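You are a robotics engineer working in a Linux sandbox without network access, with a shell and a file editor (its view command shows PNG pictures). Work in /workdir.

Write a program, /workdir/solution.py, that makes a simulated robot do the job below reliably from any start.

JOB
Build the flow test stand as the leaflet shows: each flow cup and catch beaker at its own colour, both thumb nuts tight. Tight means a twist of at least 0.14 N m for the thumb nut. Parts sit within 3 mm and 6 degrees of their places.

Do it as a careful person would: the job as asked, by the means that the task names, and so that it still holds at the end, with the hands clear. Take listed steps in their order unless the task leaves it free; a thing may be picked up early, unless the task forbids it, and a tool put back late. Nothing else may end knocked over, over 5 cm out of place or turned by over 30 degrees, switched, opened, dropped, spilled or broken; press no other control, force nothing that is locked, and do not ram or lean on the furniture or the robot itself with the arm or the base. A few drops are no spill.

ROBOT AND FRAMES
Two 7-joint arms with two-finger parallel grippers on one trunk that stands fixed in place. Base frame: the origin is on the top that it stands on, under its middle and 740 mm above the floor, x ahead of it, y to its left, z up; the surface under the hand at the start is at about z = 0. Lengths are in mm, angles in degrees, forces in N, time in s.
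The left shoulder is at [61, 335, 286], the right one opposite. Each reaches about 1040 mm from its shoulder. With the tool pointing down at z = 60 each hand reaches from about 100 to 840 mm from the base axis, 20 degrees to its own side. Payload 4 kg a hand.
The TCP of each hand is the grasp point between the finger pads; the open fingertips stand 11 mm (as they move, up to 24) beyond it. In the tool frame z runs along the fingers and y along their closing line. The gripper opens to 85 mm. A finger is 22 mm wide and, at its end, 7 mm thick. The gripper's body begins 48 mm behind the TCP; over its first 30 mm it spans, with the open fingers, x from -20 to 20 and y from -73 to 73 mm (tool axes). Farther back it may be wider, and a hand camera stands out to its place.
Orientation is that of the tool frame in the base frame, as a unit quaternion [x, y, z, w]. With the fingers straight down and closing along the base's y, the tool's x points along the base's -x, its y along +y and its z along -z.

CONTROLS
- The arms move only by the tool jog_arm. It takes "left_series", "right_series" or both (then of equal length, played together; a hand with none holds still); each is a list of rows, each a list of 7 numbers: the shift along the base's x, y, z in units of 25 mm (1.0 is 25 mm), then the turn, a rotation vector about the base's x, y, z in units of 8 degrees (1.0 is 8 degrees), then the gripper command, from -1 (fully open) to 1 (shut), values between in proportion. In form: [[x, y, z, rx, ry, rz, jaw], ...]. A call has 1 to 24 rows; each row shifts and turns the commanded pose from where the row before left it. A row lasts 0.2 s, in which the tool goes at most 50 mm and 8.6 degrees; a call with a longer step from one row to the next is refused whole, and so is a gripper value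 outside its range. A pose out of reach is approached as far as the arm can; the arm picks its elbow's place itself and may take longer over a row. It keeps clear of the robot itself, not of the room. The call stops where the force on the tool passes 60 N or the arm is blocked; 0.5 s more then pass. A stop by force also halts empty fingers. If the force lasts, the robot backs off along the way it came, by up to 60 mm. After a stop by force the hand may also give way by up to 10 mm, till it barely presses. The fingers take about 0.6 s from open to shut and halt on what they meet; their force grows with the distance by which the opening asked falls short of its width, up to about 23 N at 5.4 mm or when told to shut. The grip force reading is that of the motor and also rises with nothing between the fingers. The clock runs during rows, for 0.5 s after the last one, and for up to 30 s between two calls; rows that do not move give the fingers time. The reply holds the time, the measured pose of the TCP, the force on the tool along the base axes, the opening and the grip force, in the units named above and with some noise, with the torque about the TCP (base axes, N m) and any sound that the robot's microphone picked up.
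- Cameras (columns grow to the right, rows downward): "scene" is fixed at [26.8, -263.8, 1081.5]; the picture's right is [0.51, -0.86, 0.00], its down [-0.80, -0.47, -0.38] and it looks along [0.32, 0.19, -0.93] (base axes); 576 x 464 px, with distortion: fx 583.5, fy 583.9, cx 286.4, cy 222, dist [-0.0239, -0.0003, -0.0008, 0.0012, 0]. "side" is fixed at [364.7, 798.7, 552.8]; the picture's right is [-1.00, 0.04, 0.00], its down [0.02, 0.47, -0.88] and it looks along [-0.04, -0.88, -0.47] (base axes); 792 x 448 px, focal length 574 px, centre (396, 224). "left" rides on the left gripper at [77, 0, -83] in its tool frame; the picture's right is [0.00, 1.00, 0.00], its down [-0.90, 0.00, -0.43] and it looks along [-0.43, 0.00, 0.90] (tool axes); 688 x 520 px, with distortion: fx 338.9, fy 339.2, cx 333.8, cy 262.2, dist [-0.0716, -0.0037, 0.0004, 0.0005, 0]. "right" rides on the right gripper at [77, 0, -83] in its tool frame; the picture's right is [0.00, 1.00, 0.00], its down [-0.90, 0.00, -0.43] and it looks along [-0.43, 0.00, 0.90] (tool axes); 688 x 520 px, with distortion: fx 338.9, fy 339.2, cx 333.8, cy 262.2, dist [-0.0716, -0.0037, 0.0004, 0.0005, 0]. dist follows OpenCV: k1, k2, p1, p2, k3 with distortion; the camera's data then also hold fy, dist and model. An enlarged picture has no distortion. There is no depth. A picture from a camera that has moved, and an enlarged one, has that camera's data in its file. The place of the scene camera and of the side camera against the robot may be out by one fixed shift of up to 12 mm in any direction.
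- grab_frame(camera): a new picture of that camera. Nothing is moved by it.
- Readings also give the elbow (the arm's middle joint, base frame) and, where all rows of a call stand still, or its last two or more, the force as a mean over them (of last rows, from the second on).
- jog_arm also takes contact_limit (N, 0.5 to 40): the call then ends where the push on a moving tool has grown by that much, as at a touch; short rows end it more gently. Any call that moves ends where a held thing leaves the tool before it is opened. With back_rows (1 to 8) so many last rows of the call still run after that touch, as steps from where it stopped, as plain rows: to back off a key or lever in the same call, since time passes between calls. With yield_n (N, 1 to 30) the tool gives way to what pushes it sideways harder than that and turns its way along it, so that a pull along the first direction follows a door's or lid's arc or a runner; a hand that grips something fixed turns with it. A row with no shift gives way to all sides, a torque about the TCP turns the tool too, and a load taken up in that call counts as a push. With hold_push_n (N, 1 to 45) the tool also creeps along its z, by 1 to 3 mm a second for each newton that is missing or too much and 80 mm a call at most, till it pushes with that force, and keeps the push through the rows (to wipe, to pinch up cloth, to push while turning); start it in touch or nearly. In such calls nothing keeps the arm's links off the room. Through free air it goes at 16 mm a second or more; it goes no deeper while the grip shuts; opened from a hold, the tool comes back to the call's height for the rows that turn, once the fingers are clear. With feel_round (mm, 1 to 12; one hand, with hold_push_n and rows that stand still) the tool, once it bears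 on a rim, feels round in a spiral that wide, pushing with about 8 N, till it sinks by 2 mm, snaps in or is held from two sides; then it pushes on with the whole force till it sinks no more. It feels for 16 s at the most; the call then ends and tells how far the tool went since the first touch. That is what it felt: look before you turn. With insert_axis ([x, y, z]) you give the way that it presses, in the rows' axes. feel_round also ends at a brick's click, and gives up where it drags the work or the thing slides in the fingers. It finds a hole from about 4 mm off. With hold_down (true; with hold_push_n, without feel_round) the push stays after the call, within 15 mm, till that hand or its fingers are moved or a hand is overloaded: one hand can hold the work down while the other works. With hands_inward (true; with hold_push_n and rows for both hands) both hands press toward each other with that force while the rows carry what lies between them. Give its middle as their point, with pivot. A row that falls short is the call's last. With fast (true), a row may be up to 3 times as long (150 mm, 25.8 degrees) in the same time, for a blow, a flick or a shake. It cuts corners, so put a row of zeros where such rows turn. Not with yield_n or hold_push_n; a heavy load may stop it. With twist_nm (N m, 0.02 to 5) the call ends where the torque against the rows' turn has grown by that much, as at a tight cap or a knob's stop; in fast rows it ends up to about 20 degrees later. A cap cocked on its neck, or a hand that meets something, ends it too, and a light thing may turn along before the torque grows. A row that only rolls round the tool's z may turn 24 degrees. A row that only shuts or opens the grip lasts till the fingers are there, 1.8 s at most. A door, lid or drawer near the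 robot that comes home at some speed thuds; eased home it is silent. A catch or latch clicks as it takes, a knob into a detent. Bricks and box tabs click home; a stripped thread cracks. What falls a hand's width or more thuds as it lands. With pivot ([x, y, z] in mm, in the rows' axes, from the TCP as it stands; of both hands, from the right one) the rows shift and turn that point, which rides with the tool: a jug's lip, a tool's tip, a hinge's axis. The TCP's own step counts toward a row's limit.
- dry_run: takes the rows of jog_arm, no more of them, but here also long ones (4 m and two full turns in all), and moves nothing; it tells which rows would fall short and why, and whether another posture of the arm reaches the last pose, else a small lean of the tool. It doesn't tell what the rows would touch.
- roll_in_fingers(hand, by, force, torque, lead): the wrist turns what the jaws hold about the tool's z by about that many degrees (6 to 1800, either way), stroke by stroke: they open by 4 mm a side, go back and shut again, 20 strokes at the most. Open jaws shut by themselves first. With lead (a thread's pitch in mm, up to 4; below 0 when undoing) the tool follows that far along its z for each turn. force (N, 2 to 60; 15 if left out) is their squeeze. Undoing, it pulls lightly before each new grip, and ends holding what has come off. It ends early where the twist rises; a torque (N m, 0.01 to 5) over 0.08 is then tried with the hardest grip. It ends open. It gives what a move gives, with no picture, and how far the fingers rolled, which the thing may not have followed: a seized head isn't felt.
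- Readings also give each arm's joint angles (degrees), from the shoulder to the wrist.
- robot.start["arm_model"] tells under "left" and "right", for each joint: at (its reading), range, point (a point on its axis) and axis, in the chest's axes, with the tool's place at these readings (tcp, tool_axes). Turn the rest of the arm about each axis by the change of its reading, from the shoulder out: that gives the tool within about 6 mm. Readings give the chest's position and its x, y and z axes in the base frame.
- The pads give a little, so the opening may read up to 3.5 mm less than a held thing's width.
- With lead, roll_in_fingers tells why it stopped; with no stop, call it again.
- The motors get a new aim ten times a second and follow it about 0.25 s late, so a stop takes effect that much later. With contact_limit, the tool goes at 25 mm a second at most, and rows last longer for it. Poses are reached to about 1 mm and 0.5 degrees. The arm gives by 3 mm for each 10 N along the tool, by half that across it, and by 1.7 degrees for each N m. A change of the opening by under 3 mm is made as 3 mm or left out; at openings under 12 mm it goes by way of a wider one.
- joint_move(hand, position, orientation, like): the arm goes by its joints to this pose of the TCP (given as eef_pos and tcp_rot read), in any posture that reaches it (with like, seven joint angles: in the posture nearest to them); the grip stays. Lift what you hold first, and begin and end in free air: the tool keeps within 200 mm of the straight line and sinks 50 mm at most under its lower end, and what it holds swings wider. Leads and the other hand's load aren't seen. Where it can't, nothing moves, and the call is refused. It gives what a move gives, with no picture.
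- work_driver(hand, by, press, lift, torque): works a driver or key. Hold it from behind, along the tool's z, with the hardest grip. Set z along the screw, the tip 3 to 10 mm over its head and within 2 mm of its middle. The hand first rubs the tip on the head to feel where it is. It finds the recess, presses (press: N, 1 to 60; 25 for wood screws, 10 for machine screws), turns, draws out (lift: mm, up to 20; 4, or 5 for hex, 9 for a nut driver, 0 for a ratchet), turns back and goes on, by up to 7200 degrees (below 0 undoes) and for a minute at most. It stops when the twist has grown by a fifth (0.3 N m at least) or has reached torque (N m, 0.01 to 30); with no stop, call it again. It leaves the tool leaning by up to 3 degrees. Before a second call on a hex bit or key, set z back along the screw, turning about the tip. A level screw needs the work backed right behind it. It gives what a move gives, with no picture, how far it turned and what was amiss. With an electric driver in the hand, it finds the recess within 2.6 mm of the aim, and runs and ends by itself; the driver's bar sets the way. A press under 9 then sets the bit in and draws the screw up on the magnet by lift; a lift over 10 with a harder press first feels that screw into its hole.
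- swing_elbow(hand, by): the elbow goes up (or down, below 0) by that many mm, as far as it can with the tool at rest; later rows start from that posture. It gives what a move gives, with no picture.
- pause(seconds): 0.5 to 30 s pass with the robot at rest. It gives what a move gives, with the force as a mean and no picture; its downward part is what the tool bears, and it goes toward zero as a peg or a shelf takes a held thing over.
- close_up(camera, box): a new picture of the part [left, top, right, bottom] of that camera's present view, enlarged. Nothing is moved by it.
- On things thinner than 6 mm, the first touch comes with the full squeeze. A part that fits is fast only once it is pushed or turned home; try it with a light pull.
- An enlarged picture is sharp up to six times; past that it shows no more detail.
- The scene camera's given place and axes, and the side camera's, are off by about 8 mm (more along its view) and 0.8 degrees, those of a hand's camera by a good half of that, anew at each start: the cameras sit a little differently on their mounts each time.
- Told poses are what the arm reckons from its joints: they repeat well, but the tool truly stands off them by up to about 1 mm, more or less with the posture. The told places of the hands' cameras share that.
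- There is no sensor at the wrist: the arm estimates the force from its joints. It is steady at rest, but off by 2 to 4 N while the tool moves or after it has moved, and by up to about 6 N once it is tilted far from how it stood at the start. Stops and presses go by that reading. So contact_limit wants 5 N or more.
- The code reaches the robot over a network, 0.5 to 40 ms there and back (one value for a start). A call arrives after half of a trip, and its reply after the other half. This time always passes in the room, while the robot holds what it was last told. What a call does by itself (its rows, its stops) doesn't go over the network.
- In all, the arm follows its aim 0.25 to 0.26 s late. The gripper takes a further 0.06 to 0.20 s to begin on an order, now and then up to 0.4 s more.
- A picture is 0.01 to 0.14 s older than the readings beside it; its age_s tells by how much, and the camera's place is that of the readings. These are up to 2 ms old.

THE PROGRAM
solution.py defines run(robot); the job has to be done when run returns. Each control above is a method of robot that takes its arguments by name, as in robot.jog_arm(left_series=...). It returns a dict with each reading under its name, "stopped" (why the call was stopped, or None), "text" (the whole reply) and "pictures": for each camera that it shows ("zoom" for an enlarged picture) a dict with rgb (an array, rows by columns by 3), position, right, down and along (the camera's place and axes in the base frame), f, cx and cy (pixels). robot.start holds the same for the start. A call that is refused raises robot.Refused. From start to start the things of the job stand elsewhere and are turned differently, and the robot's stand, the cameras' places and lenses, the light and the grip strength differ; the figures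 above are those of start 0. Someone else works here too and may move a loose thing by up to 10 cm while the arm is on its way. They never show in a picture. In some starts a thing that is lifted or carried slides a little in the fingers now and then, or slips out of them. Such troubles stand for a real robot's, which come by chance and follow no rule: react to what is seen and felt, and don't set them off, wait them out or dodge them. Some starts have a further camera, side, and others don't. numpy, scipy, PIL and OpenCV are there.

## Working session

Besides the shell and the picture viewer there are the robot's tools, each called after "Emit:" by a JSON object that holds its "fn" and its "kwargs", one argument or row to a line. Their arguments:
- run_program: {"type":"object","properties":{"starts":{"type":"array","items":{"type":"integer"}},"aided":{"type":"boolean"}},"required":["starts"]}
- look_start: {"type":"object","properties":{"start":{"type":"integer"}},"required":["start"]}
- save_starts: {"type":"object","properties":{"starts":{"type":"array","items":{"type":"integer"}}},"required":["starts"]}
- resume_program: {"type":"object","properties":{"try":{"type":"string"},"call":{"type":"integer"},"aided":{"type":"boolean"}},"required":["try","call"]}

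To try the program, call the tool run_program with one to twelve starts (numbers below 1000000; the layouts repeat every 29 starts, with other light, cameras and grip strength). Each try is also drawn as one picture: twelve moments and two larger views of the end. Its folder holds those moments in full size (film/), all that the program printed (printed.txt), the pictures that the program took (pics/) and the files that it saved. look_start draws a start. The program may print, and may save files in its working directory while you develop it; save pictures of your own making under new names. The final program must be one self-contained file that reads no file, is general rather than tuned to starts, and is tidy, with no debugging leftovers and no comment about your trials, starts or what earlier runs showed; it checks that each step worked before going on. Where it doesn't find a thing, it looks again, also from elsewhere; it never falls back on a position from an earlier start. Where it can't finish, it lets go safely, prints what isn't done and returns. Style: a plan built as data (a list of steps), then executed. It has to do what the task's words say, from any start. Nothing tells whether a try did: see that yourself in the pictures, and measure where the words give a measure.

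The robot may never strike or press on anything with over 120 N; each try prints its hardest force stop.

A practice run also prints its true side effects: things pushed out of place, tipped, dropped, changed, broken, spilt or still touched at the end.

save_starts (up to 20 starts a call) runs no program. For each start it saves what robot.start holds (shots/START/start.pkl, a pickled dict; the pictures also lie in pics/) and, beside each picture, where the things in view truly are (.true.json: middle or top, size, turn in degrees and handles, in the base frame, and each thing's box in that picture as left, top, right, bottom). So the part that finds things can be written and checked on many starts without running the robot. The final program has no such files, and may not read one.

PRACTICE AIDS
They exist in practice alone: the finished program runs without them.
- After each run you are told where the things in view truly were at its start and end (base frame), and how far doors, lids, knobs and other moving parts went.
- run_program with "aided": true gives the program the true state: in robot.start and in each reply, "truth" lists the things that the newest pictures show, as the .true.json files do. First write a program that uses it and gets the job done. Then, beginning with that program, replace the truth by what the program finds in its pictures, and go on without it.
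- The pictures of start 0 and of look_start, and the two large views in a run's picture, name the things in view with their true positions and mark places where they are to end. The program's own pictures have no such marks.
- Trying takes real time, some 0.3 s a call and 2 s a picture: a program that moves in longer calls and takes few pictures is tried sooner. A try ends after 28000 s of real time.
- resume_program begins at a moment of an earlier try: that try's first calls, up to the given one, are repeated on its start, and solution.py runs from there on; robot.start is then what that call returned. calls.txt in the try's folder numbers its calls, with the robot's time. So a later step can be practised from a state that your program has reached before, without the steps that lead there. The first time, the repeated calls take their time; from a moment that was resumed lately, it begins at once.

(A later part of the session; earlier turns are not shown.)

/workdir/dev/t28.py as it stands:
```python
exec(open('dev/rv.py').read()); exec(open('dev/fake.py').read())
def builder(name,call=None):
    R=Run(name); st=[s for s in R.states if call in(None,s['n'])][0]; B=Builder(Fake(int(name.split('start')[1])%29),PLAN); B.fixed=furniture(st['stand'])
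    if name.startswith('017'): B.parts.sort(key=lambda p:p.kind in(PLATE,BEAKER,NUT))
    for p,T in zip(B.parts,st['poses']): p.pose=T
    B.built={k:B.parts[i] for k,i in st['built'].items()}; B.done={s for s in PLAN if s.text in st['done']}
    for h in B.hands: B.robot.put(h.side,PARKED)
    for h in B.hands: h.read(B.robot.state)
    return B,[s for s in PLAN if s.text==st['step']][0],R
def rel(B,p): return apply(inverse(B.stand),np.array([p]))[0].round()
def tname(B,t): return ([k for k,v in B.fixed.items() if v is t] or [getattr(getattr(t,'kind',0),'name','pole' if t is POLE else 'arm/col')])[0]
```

```bash
cd /workdir && cat src/g_motion.py && cat dev/t55.py
```

```text
# ---------------------------------------------------------------------------------------------
# Moving the arms
# ---------------------------------------------------------------------------------------------

DOWN = turn(Y, 180)
PARKED = np.array([0.0, -10, 0, 95, 0, 25, 0])
TRAVEL_GAP, LINK_GAP = 18.0, 12.0
OPEN_TABLE = Box((-220, 140), (-430, 430), (-1000, 2000))
HALF_STEP = np.array([0.55, 0.55, 0.9, 0.28, 0.28, 0.28])


class Setback(Exception):
    """Something did not go as planned; the step may be tried again."""


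class Refusal(Setback):
    """The robot has turned a call down."""


class Mishap(Setback):
    """Something was dropped or bumped, so what is built may have been disturbed."""


class Hand:
    """One arm with its gripper: the last readings, what it holds and how its camera truly sits."""

    def __init__(self, start, side):
        self.side, self.arm = side, Arm(start, side)
        self.mount = frame()
        self.opening = FULL_OPENING
        self.load, self.hold, self.origin = None, frame(), None
        self.read(start)
        self.told_camera = inverse(self.pose) @ View(start["pictures"][side]).told
        self.blank = View(start["pictures"][side], self)

    def read(self, reply):
        self.posture = np.array(reply[self.side + "_joint angles"], float)
        self.pose = frame(Rotation.from_quat(reply[self.side + "_tcp_rot"]).as_matrix(), reply[self.side + "_eef_pos"])
        self.width = float(np.clip(reply[self.side + "_grip_width"], 0, FULL_OPENING))
        if self.load:
            self.load.pose = self.pose @ self.hold

    def lose(self):
        """Notes that the load is no longer in the fingers, and returns it."""
        part, self.load = self.load, None
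        part.forget()
        return part

    def is_at(self, posture):
        """Whether the tool and the elbow are where this posture has them."""
        (joints, wanted), _, (tool, goal) = self.arm.forward(np.array([self.posture, posture]))
        return norm(motion_between(tool, goal)) < 4 and norm(joints - wanted).max() < 60

    def spheres(self):
        """The gripper and its load as spheres in the tool frame."""
        spheres = gripper_spheres(round(max(self.width, self.opening)))
        if self.load:
            spheres = np.vstack([spheres, np.insert(apply(self.hold, self.load.shape.skin(12)), 3, 0, 1)])
        return spheres

    def body(self, posture):
        """The arm in a posture, as an obstacle for the other arm."""
        centres, radii = self.arm.link_spheres(posture)
        head = apply(self.arm.forward(posture)[2], np.array([[0, 0, -25], [25, 0, -110], [20, 0, -185]]))
        return Thing(Shape(Balls(np.vstack([centres, head]), np.append(radii, [75, 90, 75]))), frame())

    def as_it_stands(self):
        """The arm and its load as obstacles."""
        return [self.body(self.posture), *([self.load] if self.load else [])]

    def fingers(self):
        return Thing(gripper(round(self.width)), self.pose)


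class Arms:
    """Moves both arms through the room without touching what is known to be in it."""

    def __init__(self, robot):
        self.robot = robot
        self.hands = [Hand(robot.start, side) for side in ("right", "left")]
        self.fixed, self.parts = {}, []
        self.haze = None
        self.random = np.random.default_rng(0)

    @property
    def stand(self):
        return self.fixed["base"].pose

    def other(self, hand):
        return self.hands[hand is self.hands[0]]

    def call(self, control, **arguments):
        try:
            reply = getattr(self.robot, control)(**arguments)
        except self.robot.Refused as refusal:
            raise Refusal(f"{control} was refused: {refusal}") from None
        for hand in self.hands:
            before = hand.width
            hand.read(reply)
            if hand.load and (hand.width < 0.5 * before or "left the tool" in (reply["stopped"] or "")):
                raise Mishap(f"the {hand.lose().kind.name} slipped out of the fingers")
        return reply

    def scenery(self, but=()):
        """The fixed things, the parts that stand about, and the haze in which parts not yet found may stand."""
        but = [*but, *(hand.load for hand in self.hands), None]
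        things = [*self.fixed.values(), *self.parts, self.haze, POLE, *(hand.arm.column for hand in self.hands)]
        return [thing for thing in things if thing not in but and thing.pose is not None]

    def obstacles(self, hand, but=()):
        """All that a hand has to avoid once the other arm is parked."""
        return self.scenery(but) + [self.other(hand).body(PARKED), BEHIND_POLE]

    def link_gaps(self, hand, postures, things):
        centres, radii = hand.arm.link_spheres(postures)
        return clearance([thing for thing in things if thing is not hand.arm.column], centres, radii).min(-1) - LINK_GAP

    def gaps(self, hand, postures, things):
        """The room around the arm, the gripper and its load in each posture."""
        spheres = hand.spheres()
        tool = clearance(things, apply(hand.arm.forward(postures)[2], spheres[:, :3]), spheres[:, 3], TRAVEL_GAP + 5)
        return np.minimum(tool.min(-1), self.link_gaps(hand, postures, things))

    def postures(self, hand, goals, things, near=None):
        """For each goal, the most comfortable posture that has room for the links, and its discomfort."""
        rough = hand.arm.rough_postures(goals)
        margin = hand.arm.margin(rough)
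        discomfort = abs(rough[..., 2]) / 60 + abs(rough[..., 4]) / 180 + np.maximum(25 - margin, 0) / 15
        discomfort += np.maximum(abs(rough[..., 0]) - 90, 0) / 20 + (0 if near is None else norm(rough - near) / 200)
        usable = margin > JOINT_MARGIN + 2
        usable[usable] = self.link_gaps(hand, rough[usable], things) > 10
        discomfort = np.where(usable, discomfort, np.inf)
        best = np.nan_to_num(rough[np.arange(len(goals)), discomfort.argmin(1)])
        postures = hand.arm.follow(best, goals, 4)
        return postures, np.where(hand.arm.margin(postures) > JOINT_MARGIN, discomfort.min(1), np.inf)

    def vias(self, arm, ends):
        """Postures that a way between two others might lead through: above the ends, near the straight line, and any."""
        tools, shares = arm.forward(ends)[2], self.random.uniform(0, 1, (150, 1))
        between = ends[0] + shares * (ends[1] - ends[0])
        lifted = arm.follow(ends, shift(np.outer([40, 90, 160, 240], Z))[:, None] @ tools).reshape(-1, 7)
        line = tools[0, :3, 3] + shares * (tools[1] - tools[0])[:3, 3]
        line += self.random.uniform((-70, -70, 0), (70, 70, 150), (150, 3))
        direct = arm.follow(between, frame(arm.forward(between)[2][:, :3, :3], line))
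        scattered = between + self.random.normal([0, -12, 0, 0, 0, 0, 0], [20, 20, 20, 20, 20, 25, 30], (150, 7))
        vias = np.vstack([lifted, np.where(np.arange(150)[:, None] % 2, direct, scattered)])
        return vias[arm.margin(vias) > 3]

    def exposure(self, arm, postures):
        """How bad a place the tool is in for carrying something: high up, or away from the open part of the table."""
        places = apply(inverse(self.stand), arm.forward(postures)[2][..., :3, 3])
        return (places[..., 2] / 150) ** 2 + np.maximum(OPEN_TABLE.distance(places), 0) / 20

    def route(self, hand, goal, detour):
        """Postures that lead to the goal by straight joint moves with room all the way; none if no way is found."""
        things, ends = self.scenery() + self.other(hand).as_it_stands(), np.array([hand.posture, goal])
        vias = self.vias(hand.arm, ends)
        nodes = np.vstack([ends, vias[self.gaps(hand, vias, things) > 8][:55]])
        wanted = np.minimum(self.gaps(hand, nodes, things) - 1.5, TRAVEL_GAP)
        moves = nodes - nodes[:, None]
        lengths = norm(moves * [1, 1, 0.6, 0.8, 0.4, 0.4, 0.15]) + 15
        risks = [self.exposure(hand.arm, nodes[:, None] + share * moves) if hand.load else 0 for share in (0.2, 0.5, 0.8)]
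        costs, checked = lengths * (1 + np.mean(risks, 0)), set()
        costs[0, 1] *= not detour
        while True:
            distances, before = dijkstra(costs, indices=0, return_predecessors=True)
            if np.isinf(distances[1]):
                return []
            path = [1]
            while path[0]:
                path.insert(0, before[path[0]])
            for a, b in zip(path, path[1:]):
                if (a, b) not in checked:
                    share = spread(0, 1, 1.3 / lengths[a, b])
                    tight = np.minimum(wanted[a] + share * lengths[a, b], wanted[b] + (1 - share) * lengths[a, b])
                    gaps = self.gaps(hand, nodes[a] + share[:, None] * moves[a, b], things)
                    if (gaps < np.minimum((tight + min(wanted[a], wanted[b])) / 2, TRAVEL_GAP)).any():
                        costs[a, b] = costs[b, a] = 0
                        break
                    checked.add((a, b))
            else:
                return nodes[path[1:]]

    def travel(self, hand, goal):
        """Takes the arm to a posture through free air, after parking the other."""
        if hand.is_at(goal):
            return
        if goal is not PARKED:
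            self.travel(self.other(hand), PARKED)
        if not any(self.try_route(hand, goal, detour) for detour in (False, True) * 3):
            raise Setback(f"the {hand.side} arm has no free way")

    def try_route(self, hand, goal, detour=False):
        """Takes the arm to a posture if a way is found and the arm keeps to it."""
        route = self.route(hand, goal, detour)
        return len(route) > 0 and all(self.swing(hand, hand.posture, posture) for posture in route)

    def swing(self, hand, start, end):
        """A straight joint move, in pieces so short that the tool cannot stray. Tells whether it ended as meant."""
        first, middle, last = hand.arm.forward(np.array([start, (start + end) / 2, end]))[2]
        if norm((middle - (first + last) / 2)[:3, 3]) > 45 or abs(end - start)[:6].max() > 75:
            return self.swing(hand, start, (start + end) / 2) and self.swing(hand, (start + end) / 2, end)
        with suppress(Refusal):
            reply = self.call("joint_move", hand=hand.side, position=last[:3, 3].tolist(),
                              orientation=Rotation.from_matrix(last[:3, :3]).as_quat().tolist(), like=end.tolist())
            if reply["stopped"] and not hand.is_at(end):
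                raise Mishap(f"the {hand.side} arm stopped on its way: {reply['stopped']}")
        return hand.is_at(end)

    def rows(self, hand, rows, openings=None, **options):
        """Plays rows of motions (mm and degrees) with the fingers at these openings, or else at the hand's."""
        jaws = 1 - 2 * np.array(openings or [hand.opening] * len(rows)) / FULL_OPENING
        series = np.column_stack([np.divide(rows, [25, 25, 25, 8, 8, 8]), jaws]).tolist()
        for first in range(0, len(series), 24):
            reply = self.call("jog_arm", **{hand.side + "_series": series[first:first + 24]}, **options)
            if reply["stopped"]:
                break
        return reply

    def jog(self, hand, goal, step=20.0, rest=0, **options):
        """Moves the tool straight to a pose. Tells whether it got there without being stopped."""
        motion = motion_between(hand.pose, goal)
        count = int(max(norm(motion[:3]) / step, norm(motion[3:]) / min(step / 2, 7))) + 1
        postures = np.array([hand.posture, hand.arm.follow(hand.posture, goal, 8)])
        now, then = hand.arm.margin(postures)
        if then < min(now - 3, 1):
            raise Setback(f"the {hand.side} arm is at the end of its reach")
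        now, then = self.link_gaps(hand, postures, self.scenery())
        if then < min(now - 1, -LINK_GAP / 2):
            raise Setback(f"the {hand.side} arm would come too close to something")
        return not self.rows(hand, [motion / count] * count + [np.zeros(6)] * rest, **options)["stopped"]

    def home_in(self, hand, goal):
        """Takes the tool to a pose close by, as nearly as the arm's smallest steps allow."""
        self.jog(hand, goal, rest=2)
        for _ in range(3):
            left = motion_between(hand.pose, goal)
            if (abs(left) > HALF_STEP).any():
                self.rows(hand, [np.clip(left, -5, 5) * (abs(left) > HALF_STEP), np.zeros(6), np.zeros(6)])

    def grip(self, hand, opening):
        hand.opening = float(np.clip(opening, 0, FULL_OPENING))
        self.rows(hand, [np.zeros(6)])

    def look(self, hand):
        return View(self.robot.grab_frame(camera=hand.side)["pictures"][hand.side], hand)

    def look_from(self, hand, posture, opening=FULL_OPENING):
        self.travel(hand, posture)
        hand.opening = opening
        self.rows(hand, [np.zeros(6)] * (2 if hand.load or abs(opening - hand.width) < 3 else 5))
        return self.look(hand)

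    def sees(self, cameras, spots, more=()):
        """For each camera pose and spot, whether the camera shows it past the fingers and the big things."""
        blank = self.hands[0].blank
        pixels = blank.lens(apply(inverse(cameras), spots))
        free = (~blank.covered_by([blank.fingers], 5)).astype(np.uint8)
        seen = blank.shows(pixels, 30) & (blank.sample(free, pixels) > 0)
        eyes, spots = np.broadcast_arrays(cameras[:, None, :3, 3], spots)
        big = [self.fixed["leaflet"], self.fixed["sill"], POLE, *(hand.arm.column for hand in self.hands), *more]
        seen[seen] = in_sight(eyes[seen], spots[seen], big, 5, 12.0)
        return seen

    def sides_seen(self, cameras, spots):
        """For each camera pose and spot, from which of six sides the camera sees it: five around it, or above."""
        sight = cameras[:, None, :3, 3] - spots
        steep = angle_between(sight, Z)
        sector = np.where(steep < 12, 5, np.arctan2(sight[..., 1], sight[..., 0]) * 2.5 / np.pi % 5).astype(int)
        return (self.sees(cameras, spots) & (steep < 50))[..., None] & (sector[..., None] == np.arange(6))

    def side_view(self, hand, spots, across):
        """Takes the hand to where its camera sees the spots along a level direction, as nearly as it can.

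        The other arm stays where it is. Tells whether there was such a place.
        """
        other, middle = self.other(hand), spots.mean(0)
        heading, steep, distance, roll = grid(range(0, 360, 20), (35, 48, 60), (200, 260, 320), range(0, 360, 45)).T
        cameras = (shift(middle) @ turn(Z, heading) @ turn(Y, steep) @ shift(np.outer(distance, Z))
                   @ turn(X, 180) @ turn(Z, roll) @ turn(X, -12))
        tools, spheres = cameras @ inverse(hand.told_camera), hand.spheres()
        things = self.scenery() + other.as_it_stands() + [BEHIND_POLE]
        postures, costs = self.postures(hand, tools, things)
        usable = np.isfinite(costs)
        usable[usable] = clearance(things, apply(tools[usable], spheres[:, :3]), spheres[:, 3]).min(1, initial=30) > 25
        if not usable.any():
            return False
        marks = apply(self.stand, grid((SQUARE_X, 0), list(STATIONS.values()), [BASE_TOP]))
        held = [other.fingers(), *([other.load] if other.load else [])]
        seen = 0.7 * self.sees(cameras[usable], spots, held[:1]).mean(1)
        seen += 0.3 * self.sees(cameras[usable], marks, held).mean(1)
        squareness = abs(cameras[usable, :3, 2] @ across)
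        costs = costs[usable] / 2 + 12 * (1 - seen) + 6 * (1 - squareness) + distance[usable] / 60
        for index in np.argsort(costs)[:5]:
            if seen[index] > 0.5 and self.try_route(hand, postures[usable][index]):
                self.rows(hand, [np.zeros(6)] * 2)
                return True
        return False

    def vantage_points(self, spots, height, pitch, most, earlier=()):
        """Hands and postures from which, together with earlier views, each spot is seen from several sides."""
        low, high = spots.min(0) - pitch, spots.max(0) + pitch
        places = grid(middles(low[0], high[0], pitch), middles(low[1], high[1], pitch), [height])
        tools = (shift(places)[:, None] @ turn(Z, np.arange(0, 360, 45)) @ DOWN).reshape(-1, 4, 4)
        options, cameras, costs = [], [], []
        for hand in self.hands:
            things, spheres = self.obstacles(hand), hand.spheres()
            postures, discomfort = self.postures(hand, tools, things)
            usable = np.isfinite(discomfort)
            usable[usable] = clearance(things, apply(tools[usable], spheres[:, :3]), spheres[:, 3]).min(1) > 25
            options += [(hand, posture) for posture in postures[usable]]
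            cameras += list(tools[usable] @ hand.told_camera)
            costs += list(discomfort[usable] + norm(tools[usable, :3, 3] - hand.arm.shoulder) / 300 + 2 * hand.is_at(PARKED))
        if not options:
            return []
        sides = self.sides_seen(np.array(cameras + [view.pose for view in earlier]), spots)
        chosen, sides, covered = [], sides[:len(options)], sides[len(options):].any(0)
        for _ in range(most):
            worth = np.array([1, 1, 0.7, 0.15, 0.03, 0.01, 0])[covered.sum(1)]
            gains = (sides & ~covered).any(2) @ worth / (1 + 0.05 * np.array(costs))
            if gains.max() > 0:
                chosen.append(options[gains.argmax()])
                covered |= sides[gains.argmax()]
        return sorted(chosen, key=lambda option: (option[0].is_at(PARKED), option[0].side, option[1][6]))
exec(open('dev/t28.py').read())
R=Run(sys.argv[1]); S=R.stand; best={}
for f in R.fits:
    if f['name']=='plunger' and f['who']=='sits_at' and norm(apply(inverse(S),f['pose'][None,:3,3])[0,:2]-(0,float(sys.argv[2])))<10:
        n=f['n'][0]
        if n not in best or f['support']>best[n]['support']: best[n]=f
mv={int(l.split()[0]):l for l in open(R.dir+'/moves.txt')}
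ims=[]
for n,f in sorted(best.items()):
    T=inverse(S)@f['pose']; d=R.vd[n]; tool=inverse(S)@d['tool']
    disc,knob=apply(T,np.array([DISC,KNOB]))
    nxt=[mv[k] for k in range(n+1,n+11) if k in mv and 17<float(mv[k].split(']')[1].split()[0])<19]
    p=apply(inverse(S),np.array([eval('['+nxt[0].split('[')[1].split(']')[0]+']')]))[0].round(1) if nxt else ''
    print(n,d['side'][0],'closing',tool[:2,1].round(1),f"sup {f['support']:.2f}",'lean',np.degrees(np.arcsin(T[:2,2])).round(1),'disc',disc.round(1),'pinch at',p)
    v=R.view(n); ims.append(crop(v,[Thing(PLUNGER.shape,f['pose'])],f['pose'][:3,3]+5*Z,42,230,col=(255,0,0)))
sheet(ims[:18],6)
```

```bash
cd /workdir && sed -n 292,400p src/i_build.py
```

```text
            part, carry, direct = self.choose(step, suitable)
            if not carry:
                self.drag(part)
                continue
            try:
                if self.reach_for(part, carry):
                    if direct:
                        return self.insert(carry.hand, step, carry.place)
                    self.lay_down(carry.hand, carry.place)
            except Setback:
                self.failures += [(carry.hand, carry.pick.tool), (carry.hand, carry.place.tool)]
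                raise
        raise Setback("the part could not be brought within reach")

    def suitable_parts(self, step):
        """The loose parts that would do for a step. Lost parts are searched for first."""
        suitable = [part for part in self.loose() if (part.kind, part.colour) == (step.kind, step.colour)]
        for part in self.loose():
            if part.pose is None and (part.last_seen is not None or all(other.pose is None for other in suitable)):
                self.search(part, [self.seat(other) @ slump for other in self.left_to_do()
                                   if (other.action, other.kind) == (Builder.put, part.kind)
                                   for slump in (frame(), *part.kind.slumps)])
        suitable = [part for part in suitable if part.pose is not None]
        if not suitable:
            raise Setback("the part is not to be found")
        return suitable

    def choose(self, step, suitable):
        """The loose part to move, the way to carry it if there is one, and whether that leads straight to the seat."""
        seat = self.seat(step)
        for self.least_gap in (LEAST_GAP, 0.5):
            carries = [(self.plan_carry(part, seat[None]), part) for part in suitable]
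            if any(carry for carry, _ in carries):
                carry, part = min((pair for pair in carries if pair[0]), key=lambda pair: pair[0].cost)
                return part, carry, True
            for part in suitable:
                carry = self.plan_relay(part, seat)
                if carry:
                    return part, carry, False
            part, neighbours = suitable[0], self.neighbours(suitable[0], 90)
            if neighbours and self.hinders(neighbours, part, seat):
                for count, neighbour in enumerate(neighbours, 1):
                    carry = self.hinders(neighbours[:count], part, seat) and self.plan_removal(neighbour)
                    if carry:
                        return neighbour, carry, False
        return suitable[self.random.integers(len(suitable))], None, False

    def drag(self, part):
        """Draws a part that leaves no room for a grip into the open. It has to be looked for anew in any case."""
        hand, station = self.plan_drag(part) or (None, None)
        if not station:
            part.forget()
            self.failures.clear()
            raise Setback("no grip on the part has room")
        self.confirm(part, self.look_from(hand, station.posture, 0))
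        if clearance([part], apply(station.tool, (fingertip(0) + 4) * Z[None]))[0] < 0:
            part.forget()
            self.jog(hand, shift(10 * Z) @ station.tool)
            self.jog(hand, shift(-3 * Z) @ station.tool, step=2, contact_limit=TOUCH)
            self.press(hand, station.way[0])
            self.jog(hand, shift(2 * HEADROOM * Z) @ hand.pose, step=10)

    def neighbours(self, part, reach):
        """The other loose parts that are known to be within reach of a part, the nearest first."""
        skin = apply(part.pose, part.shape.skin(12))
        gaps = {other: clearance([other], skin, 0, reach).min() for other in self.loose() if other.pose is not None}
        return sorted((other for other, gap in gaps.items() if gap < reach and other is not part), key=gaps.get)

    def reach_for(self, part, carry):
        """Picks the part up. Tells False if a close look calls for a new plan first."""
        hand, grip, pick, planned = carry.hand, carry.grip, carry.pick, part.pose
        view = self.look_from(hand, pick.posture, pick.opening)
        self.confirm(part, view)
        for other in self.neighbours(part, 110):
            if self.is_gone(other, view):
                other.forget()
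                return False
        tool = part.pose @ inverse(planned) @ pick.tool
        change, entry = motion_between(pick.tool, tool), -grip.standoff * tool[:3, 2]
        cramped = np.isinf(self.tightness(tool[None], pick.opening, along([entry]), self.scenery([part]), 1.0)[0])
        if cramped or norm(change[:3]) > 10 or norm(change[3:]) > 12:
            return False
        self.home_in(hand, shift(entry * (1 - 20 / grip.standoff)) @ tool)
        if not self.jog(hand, tool, step=5, contact_limit=7) and norm((tool - hand.pose)[:3, 3]) > 2.5:
            part.forget()
            raise Mishap("the fingers met something on their way in")
        reached = hand.pose
        self.grip(hand, 0)
        if not grip.width - min(5, grip.width / 2) < hand.width < grip.width + 2.5:
            self.grip(hand, pick.opening)
            part.forget()
            raise Setback(f"the fingers did not close on the {part.kind.name}")
        hand.load, part.views = part, ()
        hand.hold = shift(apply(inverse(reached), tool[None, :3, 3])[0] * [1, 0, 1]) @ inverse(tool) @ part.pose
        start = hand.pose
        hand.origin = pick._replace(tool=start, posture=hand.arm.follow(hand.posture, shift(pick.way[-1]) @ tool, 8))
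        for offset in pick.way:
            if not self.jog(hand, shift(offset) @ start, step=5, contact_limit=20):
                raise Mishap(f"the {part.kind.name} is caught on something")
        return True

    def tool_for(self, hand, seat):
        """The tool's pose that has the load in a seat."""
        return twin(hand.load.kind, seat, hand.load.pose) @ inverse(hand.hold)

    def lower(self, hand, seat):
        """Lowers the load until it bears. Returns how far above the seat that is."""
        self.jog(hand, shift((seat[2, 3] - hand.load.position[2] - 2) * Z) @ hand.pose, step=2, contact_limit=TOUCH)
        return hand.load.position[2] - seat[2, 3]
```

```bash
cd /workdir && cat src/b_kit.py && python3 dev/t55.py 025_start153 -87 && cat dev/hook.py
```

```text
# ---------------------------------------------------------------------------------------------
# The kit. Places are given in the stand's frame: its origin lies on the table under the middle of
# the four rings, x points to the leaflet and y to the left. A part's frame has z up when built in.
# ---------------------------------------------------------------------------------------------

BOARD_TOP, BASE_TOP = 9.0, 23.0
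STATIONS = {"purple": 87.0, "green": 29.0, "orange": -29.0, "blue": -87.0}
LEFT, RIGHT = 142.0, -142.0
SLOT_X, SQUARE_X, FRONT_RING_X = 44.8, -48.5, -64.4


def ring(inner, outer, height, at):
    top = BASE_TOP + height
    return Lathe([(inner, BASE_TOP), (outer, BASE_TOP), (outer, top), (inner + 1.8, top), (inner, top - 2.5)], at)


def walls(middle, half, thickness, z):
    """Four walls around a rectangular hollow."""
    (x, y), (a, b), (c, d) = middle, half, np.add(half, thickness)
    return ([Box((x + side * a, x + side * c), (y - d, y + d), z) for side in (-1, 1)]
            + [Box((x - c, x + c), (y + side * b, y + side * d), z) for side in (-1, 1)])


def slot(side):
    z = (BASE_TOP, 38)
    return ([Box((SLOT_X + wall * 1.7, SLOT_X + wall * 6), (side * 70, side * 100.5), z) for wall in (-1, 1)]
            + [Box((SLOT_X - 6, SLOT_X + 6), (side * 100.5, side * 105), z)])


SLAB = Box((-90, 59.3), (-165, 165), (BOARD_TOP, BASE_TOP))
RINGS = {colour: ring(18.1, 22.85, 5, (0, y)) for colour, y in STATIONS.items()}
SQUARES = {colour: Box((SQUARE_X - 15, SQUARE_X + 15), (y - 15, y + 15), (BASE_TOP, BASE_TOP))
           for colour, y in STATIONS.items()}
BLACK_SEATS = [*(wall for y in (LEFT, RIGHT) for wall in walls((0, y), (20.45, 8.35), 3.9, (BASE_TOP, 38))),
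               *slot(1), *slot(-1), *(ring(15.15, 19.75, 6.5, (FRONT_RING_X, y)) for y in (LEFT, RIGHT))]
BASE = Shape(SLAB, *RINGS.values(), *BLACK_SEATS, lines=SQUARES.values())

TABLE = Box((-400, 400), (-600, 600), (-40, 0))
BOARD = Box((-145, 195), (-440, 440), (0, BOARD_TOP))
HOLDER_ROW = (-89, -13, 63, 139)
HOLDERS = [*(tube(19.5, 25.5, BOARD_TOP, 41, (x, 235)) for x in HOLDER_ROW),
           *(tube(5.5, 13, BOARD_TOP, 39, (x, 315)) for x in HOLDER_ROW),
           *(Box((108, 182), (y - 6, y + 6), (BOARD_TOP, 19)) for y in (-115, 115)),
           *(Box((-45, 95), (-390 + side * 2, -390 + side * 9), (BOARD_TOP, 24.5)) for side in (-1, 1)),
           *walls((45, -315), (21, 9), 5, (BOARD_TOP, 22)), *walls((135, -315), (21, 9), 5, (BOARD_TOP, 22))]


def furniture(stand):
    """All that stands fixed around the stand, by name."""
    def fixed(*solids, pose=frame()):
        return Thing(Shape(*solids), stand @ pose)

    return {"table": fixed(TABLE), "board": fixed(BOARD), "base": Thing(BASE, stand), "holders": fixed(*HOLDERS),
            "leaflet": fixed(Box((0, 4), (-211, 211), (-3, 310)), pose=shift((203, 0, 5)) @ turn(Y, 30)),
            "leaflet's foot": fixed(Box((203, 400), (-211, 211), (0, 4))),
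            "back wall": fixed(Box((400, 500), (-700, 300), (0, 1500))),
            "sill": fixed(Box((400, 600), (300, 900), (0, 140)), Box((335, 400), (250, 900), (85, 140))),
            "right wall": fixed(Box((-700, 500), (-720, -608), (0, 1500)))}


Band = namedtuple("Band", "low high width spin cost", defaults=[0, 0])


@dataclass(eq=False)
class Kind:
    """What is known of a kind of part.

    rests: the attitudes in which it may be found, up to a turn about the vertical; it is safe in the first few.
    bands: the stretches of its z axis where it may be gripped, with its width there along the spun y axis.
    entry: how far it is lowered from the mouth of its seat; it is let go when it is still short of home by so much.
    leeway: how far off it may be when it is let go, for its seat to take it the rest of the way.
    play: by how much it may lean in its seat; slumps: the ways in which it may have toppled there.
    flips: the turns that leave it looking the same; a round part may also spin freely about its axis.
    painted: the solids that show its colour. A mirroring part shows it on its upper face alone.
    """
    name: str
    shape: Shape
    rests: np.ndarray
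    safe_rests: int
    bands: list
    entry: float
    short: float = 0.0
    leeway: float = 3.5
    play: float = 5.0
    slumps: tuple = ()
    round: bool = True
    flips: tuple = ()
    painted: Shape = None
    mirrors: bool = False

    @property
    def is_long(self):
        return self.shape.bounds.high.max() > 90


BOX_FLIPS = (turn(Z, 180), turn(X, 180), turn(Y, 180))
DISC, KNOB = -3.25 * Z, 28 * Z
BEAKER = Kind("catch beaker", Shape(Lathe([(0, -21), (17, -21), (19.9, 21), (18.4, 21), (15.3, -18), (0, -18)])),
              rests=turn(Y, [0, 86, 22, 45, 180]), safe_rests=2, bands=[Band(-4, 21, 39.5), Band(-21, -4, 36.5)], entry=5)
CUP = Kind("flow cup", Shape(Lathe([(2, -28), (3.2, -28), (3.2, -24), (19, -12), (19, 2), (23.7, 2), (23.7, 5), (19, 5),
                                    (19, 28), (17, 28), (16, 26), (16, -12), (2, -12)])),
           rests=turn(Y, [45, 100, 0, 22, 75, 180]), safe_rests=2, bands=[Band(7, 28, 38), Band(-12, 0, 38)], entry=30,
           leeway=6)
PLUNGER = Kind("plunger", Shape(Lathe([(0, -37), (2, -37), (5, -33), (5, -29), (3, -29), (3, -7.5), (15.5, -7.5), (15.5, 1),
                                       (3, 1), (3, 19.5), (9, 19.5), (9, 37), (0, 37)])),
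               rests=turn(Y, [99, 0, 20, 45, 70, 85, 114, 180]), safe_rests=1,
               bands=[Band(19.5, 37, 18), Band(-7.5, 1, 31), Band(-34.5, -29, 10, cost=1.5)], entry=42, leeway=7.5, play=35,
               slumps=[shift(DISC - sag * Z) @ turn(Z, heading) @ turn(Y, lean) @ shift(-DISC)
                       for lean, sag, step in ((9, 0.3, 45), (18, 1, 30), (26, 2, 20)) for heading in range(0, 360, step)],
               painted=Shape(tube(0, 15.5, -7.5, 1), tube(0, 9, 19.5, 37), tube(0, 4, -37, -29)))
LEG = Kind("leg", Shape(Box((-20, 20), (-8, 8), (-57, 35)), tube(0, 2.75, 35, 57)),
           rests=np.array([frame(), turn(X, 90), turn(Y, 90)]), safe_rests=3,
           bands=[Band(-57, 35, 16), Band(-57, 35, 40, 90)], entry=15, leeway=5.5,
           round=False, flips=(turn(Z, 180),), painted=Shape(Box((-20, 20), (-8, 8), (-57, 35))), mirrors=True)
BRIDGE_HOLES = [*((y, 19.65) for y in STATIONS.values()), (LEFT, 3.65), (RIGHT, 3.65)]
BRIDGE = Kind("bridge", Shape(Drilled((-27, 27), (-158, 158), (-4, 4), BRIDGE_HOLES),
                              lines=[circle(radius, 4, (0, y)) for y, radius in BRIDGE_HOLES]),
              rests=np.array([frame(), shift(10 * Z)]), safe_rests=1, bands=[Band(-4, 4, 54, 90)], entry=22,
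              round=False, flips=BOX_FLIPS)
PLATE = Kind("ruled plate", Shape(Box((-1.5, 1.5), (-99.5, 99.5), (-35, 35))),
             rests=turn(Y, [0, 90]), safe_rests=0, bands=[Band(10, 35, 3, 90)], entry=15, leeway=5,
             round=False, flips=BOX_FLIPS)
NUT = Kind("thumb nut", Shape(Lathe([(3.5, -7.5), (7.7, -7.5), (7.7, -2.6), (13.2, -2.6), (13.2, 7.5), (3.5, 7.5)])),
           rests=turn(Y, [0, 90, 22, 180]), safe_rests=2, bands=[Band(-2.5, 7.5, 26.5)], entry=7, short=7, leeway=6)
LEVEL = Kind("level", Shape(tube(0, 14.8, -8, 8), lines=[circle(5.6, 8), circle(3.4, 8)]),
             rests=turn(Y, [0, 90, 22, 180]), safe_rests=2, bands=[Band(-8, 8, 29.5)], entry=3.5, short=3)
TIMER = Kind("sand timer", Shape(tube(0, 13, -37.5, -28.5), tube(0, 11.8, -28.5, 28.5), tube(0, 13, 28.5, 37.5)),
             rests=turn(Y, [0, 90, 20, 80]), safe_rests=2, bands=[Band(28.5, 37.5, 26), Band(-26, 26, 23.6)], entry=6.5,
             flips=(turn(X, 180),), painted=Shape(tube(0, 13, -37.5, -28.5), tube(0, 13, 28.5, 37.5)))


@dataclass(eq=False)
class Part:
    """A loose part, with the views that show it where it is. Its pose is None while that is not known."""
    kind: Kind
    colour: str
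    pose: np.ndarray = None
    last_seen: np.ndarray = None
    views: tuple = ()

    def forget(self):
        self.last_seen, self.pose, self.views = self.position, None, ()

    @property
    def shape(self):
        return self.kind.shape

    @property
    def position(self):
        return self.pose[:3, 3]
1400 r closing [ 1.  -0.3] sup 0.84 lean [-8.1 25.4] disc [ -0.4 -86.8 141.2] pinch at [  2.3 -74.9 197. ]
1413 r closing [ 0.3 -1. ] sup 0.86 lean [ 3.2 26.8] disc [  0.3 -86.5 140.6] pinch at [  5.4 -85.  197. ]
1425 r closing [ 1.  -0.3] sup 0.79 lean [11.1  5.9] disc [  0.1 -87.1 143. ] pinch at [  1.6 -82.7 197.3]
1437 r closing [ 0.3 -1. ] sup 0.88 lean [4.7 9.9] disc [  0.4 -86.7 142.2] pinch at [  3.  -84.6 196.8]
1449 r closing [ 1.  -0.3] sup 0.74 lean [8.  7.7] disc [ -0.  -87.2 143.3] pinch at [  1.3 -81.6 197. ]
1462 r closing [ 0.3 -1. ] sup 0.86 lean [6.6 9.3] disc [ -0.9 -86.8 143. ] pinch at [  4.4 -85.  197.4]
1475 r closing [ 1.  -0.3] sup 0.76 lean [7.5 5.4] disc [ -0.5 -87.2 142.8] pinch at [  0.1 -83.5 196.9]
1487 r closing [ 0.3 -1. ] sup 0.82 lean [4.  8.6] disc [ -0.6 -86.7 142.2] pinch at [  2.3 -86.1 197.2]
1500 r closing [ 1.  -0.3] sup 0.70 lean [5.8 4.2] disc [ -0.2 -86.8 142.9] pinch at [  0.9 -83.8 198.3]
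1512 r closing [ 0.3 -1. ] sup 0.77 lean [4.1 7.9] disc [ -0.2 -87.1 142.2] pinch at [  3.1 -86.3 196.4]
1524 r closing [ 1.  -0.3] sup 0.73 lean [5.6 3.8] disc [ -0.  -86.7 143. ] pinch at [  0.7 -83.7 197.2]
1537 r closing [ 0.3 -1. ] sup 0.78 lean [3.6 7.7] disc [ -0.4 -86.8 142. ] pinch at [  3.1 -85.5 197.5]
1549 r closing [ 1.  -0.3] sup 0.72 lean [5.3 3.9] disc [ -0.3 -86.6 143.1] pinch at [  0.6 -83.7 197.4]
1561 r closing [ 0.3 -1. ] sup 0.77 lean [3.1 7.1] disc [ -0.3 -87.  142.1] pinch at [  3.3 -85.4 197.5]
1574 r closing [ 1.  -0.3] sup 0.71 lean [5.2 4.4] disc [ -0.5 -87.2 143.4] pinch at [  0.5 -83.8 197.2]
1586 r closing [ 0.3 -1. ] sup 0.76 lean [3.8 7.1] disc [ -0.6 -87.  142. ] pinch at [  2.4 -85.2 197.3]
1662 r closing [-0.4 -0.7] sup 0.74 lean [3.9 6. ] disc [  0.6 -86.9 142.9] pinch at 
1674 l closing [-1.  0.] sup 0.87 lean [4.4 6.1] disc [  0.  -87.7 143. ] pinch at [ -0.3 -84.1 197.2]
1687 l closing [-0.3 -1. ] sup 0.86 lean [4.5 6.2] disc [ -0.2 -86.4 142.7] pinch at [  0.4 -86.4 197.2]
1700 l closing [-1.  -0.3] sup 0.89 lean [3.5 3.9] disc [ -0.6 -87.  142.3] pinch at [ -0.9 -85.4 197. ]
1712 l closing [-0.3 -1. ] sup 0.84 lean [1.3 4.7] disc [  0.2 -86.9 142.7] pinch at [ -0.  -87.3 196.9]
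1724 l closing [-1.  -0.3] sup 0.86 lean [2.3 2.8] disc [ -0.7 -86.9 142.2] pinch at [ -0.6 -85.7 197.9]
1737 l closing [-0.3 -1. ] sup 0.86 lean [-0.4  2.1] disc [ -0.1 -87.7 142.8] pinch at 
1741 l closing [-1.  -0.3] sup 0.86 lean [0.6 1.5] disc [ -1.  -87.3 141.6] pinch at 
# ---- development hooks
import pickle,builtins,time,sys,traceback,os
np.set_printoptions(precision=2,suppress=True,linewidth=200)
LOG=open('log.txt','w'); MOV=open('moves.txt','w'); DEV={'n':0,'t':0,'B':None,'k':0,'fits':[],'step':''}
def log(*a): builtins.print(f"[{DEV['n']} {DEV['t']:.0f}s]",*a,file=LOG,flush=True)
def print(*a): log('PRINT',*a); builtins.print(str(a[0])[:110])
def _rel(p): return apply(inverse(DEV['B'].stand),np.array([p]))[0].round(1)
class _Robot:
    def __init__(s,r): s.r=r; s.start=r.start; s.Refused=r.Refused
    def __getattr__(s,name):
        def f(**k):
            try: r=getattr(s.r,name)(**k)
            except s.Refused as e: log('REFUSED',name,e); raise
            DEV['n']+=1; DEV['t']=r.get('time_s',DEV['t'])
            side=k.get('hand') or ('left' if 'left_series' in k else 'right')
            if name=='roll_in_fingers' or 'feel_round' in k: log(name,r['stopped'],r.get('fingers rolled'),r[side+'_eef_pos'],r[side+'_grip_width'],r[side+'_joint angles'][6],r[side+'_force'])
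            elif r.get('stopped'): log(name,'STOP',r['stopped'][:110],r[side+'_force'],_rel(r[side+'_eef_pos']) if DEV['B'].fixed else '')
            if side+'_eef_pos' in r: builtins.print(DEV['n'],DEV['t'],name,side,r[side+'_eef_pos'],r[side+'_grip_width'],r[side+'_joint angles'],file=MOV,flush=True)
            if 'sound' in r.get('text','').lower() or 'heard' in r.get('text','').lower(): log('SOUND',[l for l in r['text'].split('\n') if 'sound' in l.lower() or 'heard' in l.lower()])
            return r
        return f
def _pack(v): return dict(told=v.told,focal=v.focal,centre=v.centre,distortion=v.distortion,size=v.size,side=v.hand.side,width=v.devwidth,tool=v.fingers.pose,n=v.devn)
_look=Arms.look
def _l(self,hand):
    v=_look(self,hand); v.devn=DEV['n']; v.devwidth=hand.width; v.devp=_pack(v); pickle.dump(v.devp,open('views.pkl','ab')); return v
Arms.look=_l
def _crop(v,t,half,label,blockers=()):
    size=300; c=t.pose[:3,3]; u=v.project(c[None])[0]; r=min(half*v.focal[0]/max((c-v.eye)@v.pose[:3,2],30),330); k=size/2/r
    if r>=330: u=v.size/2
    M=np.array([[k,0,size/2-k*u[0]],[0,k,size/2-k*u[1]]]); im=cv2.warpAffine(v.rgb,M,(size,size),flags=cv2.INTER_LINEAR); im=(255*(im/255.)**.7).astype(np.uint8)
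    p,_=visible_edges(t,v,blockers)
    for x,y in np.rint(v.project(apply(t.pose,p))*k+M[:,2]).astype(int):
        if 0<=x<size and 0<=y<size: im[y:y+1,x:x+2]=(255,0,0)
    cv2.putText(im,label,(2,12),0,.42,(255,255,0)); DEV['k']+=1; cv2.imwrite(f"c{DEV['n']:04d}_{DEV['k']:03d}.jpg",im[...,::-1],[1,85])
_fit=fit; NAMES={k.shape:k.name for k in(BEAKER,CUP,PLUNGER,LEG,BRIDGE,PLATE,NUT,LEVEL,TIMER)}; NAMES[BASE]='base'
def fit(thing,views,blockers=(),*a,**k):
    r=_fit(thing,views,blockers,*a,**k)
    try: _note(r,thing,views,blockers,a,[sys._getframe(i) for i in(1,2,3)])
    except Exception: log('HOOK',traceback.format_exc()[-200:])
    return r
def _note(r,thing,views,blockers,a,F):
    who,up,upup=[f.f_code.co_name for f in F]
    if who=='<genexpr>' and up=='locate':
        if norm((F[0].f_locals['slump']-frame()).ravel())>0 and r.support<.55: return
        who='refit' if upup=='refit' else 'sits_at'
    who={'find_base':'drift'}.get(who,who)
    if who=='fitted' and 'confirm' in(up,upup): who='confirm'
    if who in('confirm','fitted','drift','sits_at','refit','is_gone','against_base'):
        if who=='fitted' and up!='measure_hold' and (up!='<genexpr>' or len(F[2].f_locals.get('starts',()))>3 or F[1].f_locals['start'] is not F[2].f_locals['starts'][0]): return r
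        if who=='fitted': who='firm' if a[0] is FIRM else 'slid'
        m=motion_between(thing.pose,r.pose); v=views[0]
        if who in('firm','slid'): R=v.fingers.pose[:3,:3]; m=np.r_[m[:3]@R,m[3:]@R]
        if who=='is_gone' and(r.support>.45 or r.edges<=60): return r
        log('   ',who,NAMES[thing.shape].split()[-1],f'{len(views)}v sup {r.support:.2f} n {r.edges}',m.round(1 if who!='drift' else 2))
        pickle.dump(dict(n=[v.devn for v in views],told=[v.told for v in views],who=who,name=NAMES[thing.shape],start=thing.pose,pose=r.pose,args=a,support=r.support,blockers=[(NAMES[b.shape],b.pose) for b in blockers if b.shape in NAMES and b is not thing],mount=[v.hand.mount for v in views]),open('fits.pkl','ab'))
        if who not in('firm','against_base') and(who!='drift' or r.support<.5):
            for v in views: _crop(v,Thing(thing.shape,r.pose),thing.shape.bounds.high.max()*1.5+8,f"{v.devn} {who} {r.support:.2f}",[b for b in blockers if b is not thing])
    return r
def _wrap(cls,name,after=None,before=None):
    g=getattr(cls,name)
    def f(self,*a,**k):
        DEV['B']=self; t0=time.process_time()
        if before:
            try: before(self,*a,**k)
            except Exception: log('HOOK',traceback.format_exc()[-200:])
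        r=g(self,*a,**k)
        if after:
            try: after(self,r,time.process_time()-t0,*a,**k)
            except Exception: log('HOOK',traceback.format_exc()[-200:])
        return r
    setattr(cls,name,f)
def _parts(B): return ' | '.join(f"{p.colour[:2]} {p.kind.name.split()[-1][:4]} "+('NONE' if p.pose is None else f"{_rel(p.position).round().astype(int).tolist()} t{angle_between(p.pose[:3,2],Z):.0f}") for p in B.parts if p in DEV['miss'])
def _state(B,s): pickle.dump(dict(vs=[[v.devn for v in p.views] for p in B.parts],step=s.text,done=[x.text for x in B.done],last=[p.last_seen for p in B.parts],stand=B.stand,mounts=[h.mount for h in B.hands],poses=[p.pose for p in B.parts],built={k:B.parts.index(p) for k,p in B.built.items()},n=DEV['n']),open('states.pkl','ab'))
_wrap(Builder,'find_in',lambda B,r,t,views,*a:(log(f'found {len(views)}v {t:.0f}s',_parts(B)),pickle.dump(dict(views=[v.devn for v in views],args=a,before=DEV['before'],after=[p.pose for p in B.parts],stand=B.stand,mounts=[h.mount for h in B.hands]),open('finds.pkl','ab'))),lambda B,*a:DEV.update(miss=B.missing(),before=[p.pose for p in B.parts]))
_wrap(Builder,'perform',None,lambda B,s:(log('==== STEP',s.text,f'rss {__import__("resource").getrusage(0).ru_maxrss//1024} cpu {time.process_time():.0f}'),_state(B,s)))
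_wrap(Builder,'drag',None,lambda B,p:log('DRAG',_rel(p.position)))
_wrap(Builder,'search_stand',lambda B,r,t,p,*a:log(f'SEARCH STAND {t:.0f}s',None if p.pose is None else (_rel(p.position),angle_between(p.pose[:3,2],Z).round())))
_wrap(Builder,'choose',lambda B,r,t,s,_:r[1] and log(f'plan {t:.1f}s',r[1].hand.side,'direct' if r[2] else 'RELAY',f'cost {r[1].cost:.1f} at',_rel(r[0].position),f'tilt {angle_between(r[0].pose[:3,2],Z):.0f} slant {angle_between(r[1].pick.tool[:3,2],-Z):.0f}/{angle_between(r[1].place.tool[:3,2],-Z):.0f} w {r[1].grip.width} open {r[1].pick.opening} way',len(r[1].pick.way),'to',_rel(r[1].place.tool[:3,3])))
_wrap(Builder,'reach_for',lambda B,r,t,p,c:log('reached',r,c.hand.width))
_wrap(Builder,'lower',lambda B,r,t,h,s:log(f'lowered {r:.1f}','off',(h.load.position-s[:3,3])[:2]))
_wrap(Builder,'gauge',lambda B,r,t,hs,s:log(f'  gauge misfit {misfit(hs[0].load,r):.1f}',motion_between(twin(s.kind,r,hs[0].load.pose),hs[0].load.pose).round(1)))
_wrap(Builder,'side_view',lambda B,r,t,h,s,a:log(f'side view {r} {t:.1f}s',_rel((h.pose@h.told_camera)[:3,3]),h.posture))
_wrap(Builder,'survey')
_wrap(Builder,'pinch',lambda B,r,t,h,*a:log('PINCHED',h.side))
_wrap(Builder,'set_aside',None,lambda B,h:log('set aside'))
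_run=run
def _resume(robot):
    d,call=open('/workdir/dev/resume.txt').read().split(); d='/workdir/runs/'+d; call=int(call); f=open(d+'/states.pkl','rb')
    while True:
        st=pickle.load(f)
        if st['n']==call: break
    now=robot.start; robot.start=pickle.load(open(d+'/start.pkl','rb')); pickle.dump(robot.start,open('start.pkl','wb')); DEV['n']=call
    def survey(B):
        B.fixed=furniture(st['stand'])
        for h,m in zip(B.hands,st['mounts']): h.mount=m
        for p,T in zip(B.parts,st['poses']): p.pose=T
        for k,i in st['built'].items():
            if B.parts[i].kind is not NUT: B.parts[i].pose=twin(B.parts[i].kind,B.stand@shift(k),B.parts[i].pose)
        B.built={k:B.parts[i] for k,i in st['built'].items()}; B.call('pause',seconds=.5)
        for h in B.hands: h.opening=h.width
        B.done={s for s in PLAN if s.text in st['done']}
        for p,T in zip(B.parts,st['last']): p.last_seen=T
    Builder.survey=survey
def run(robot):
    robot=_Robot(robot)
    if 'arm_model' in robot.start and robot.start['time_s']<.1: pickle.dump(robot.start,open('start.pkl','wb'))
    else: _resume(robot)
    try: _run(robot)
    except Exception: log(traceback.format_exc()); raise
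    log('CPU',time.process_time())
```

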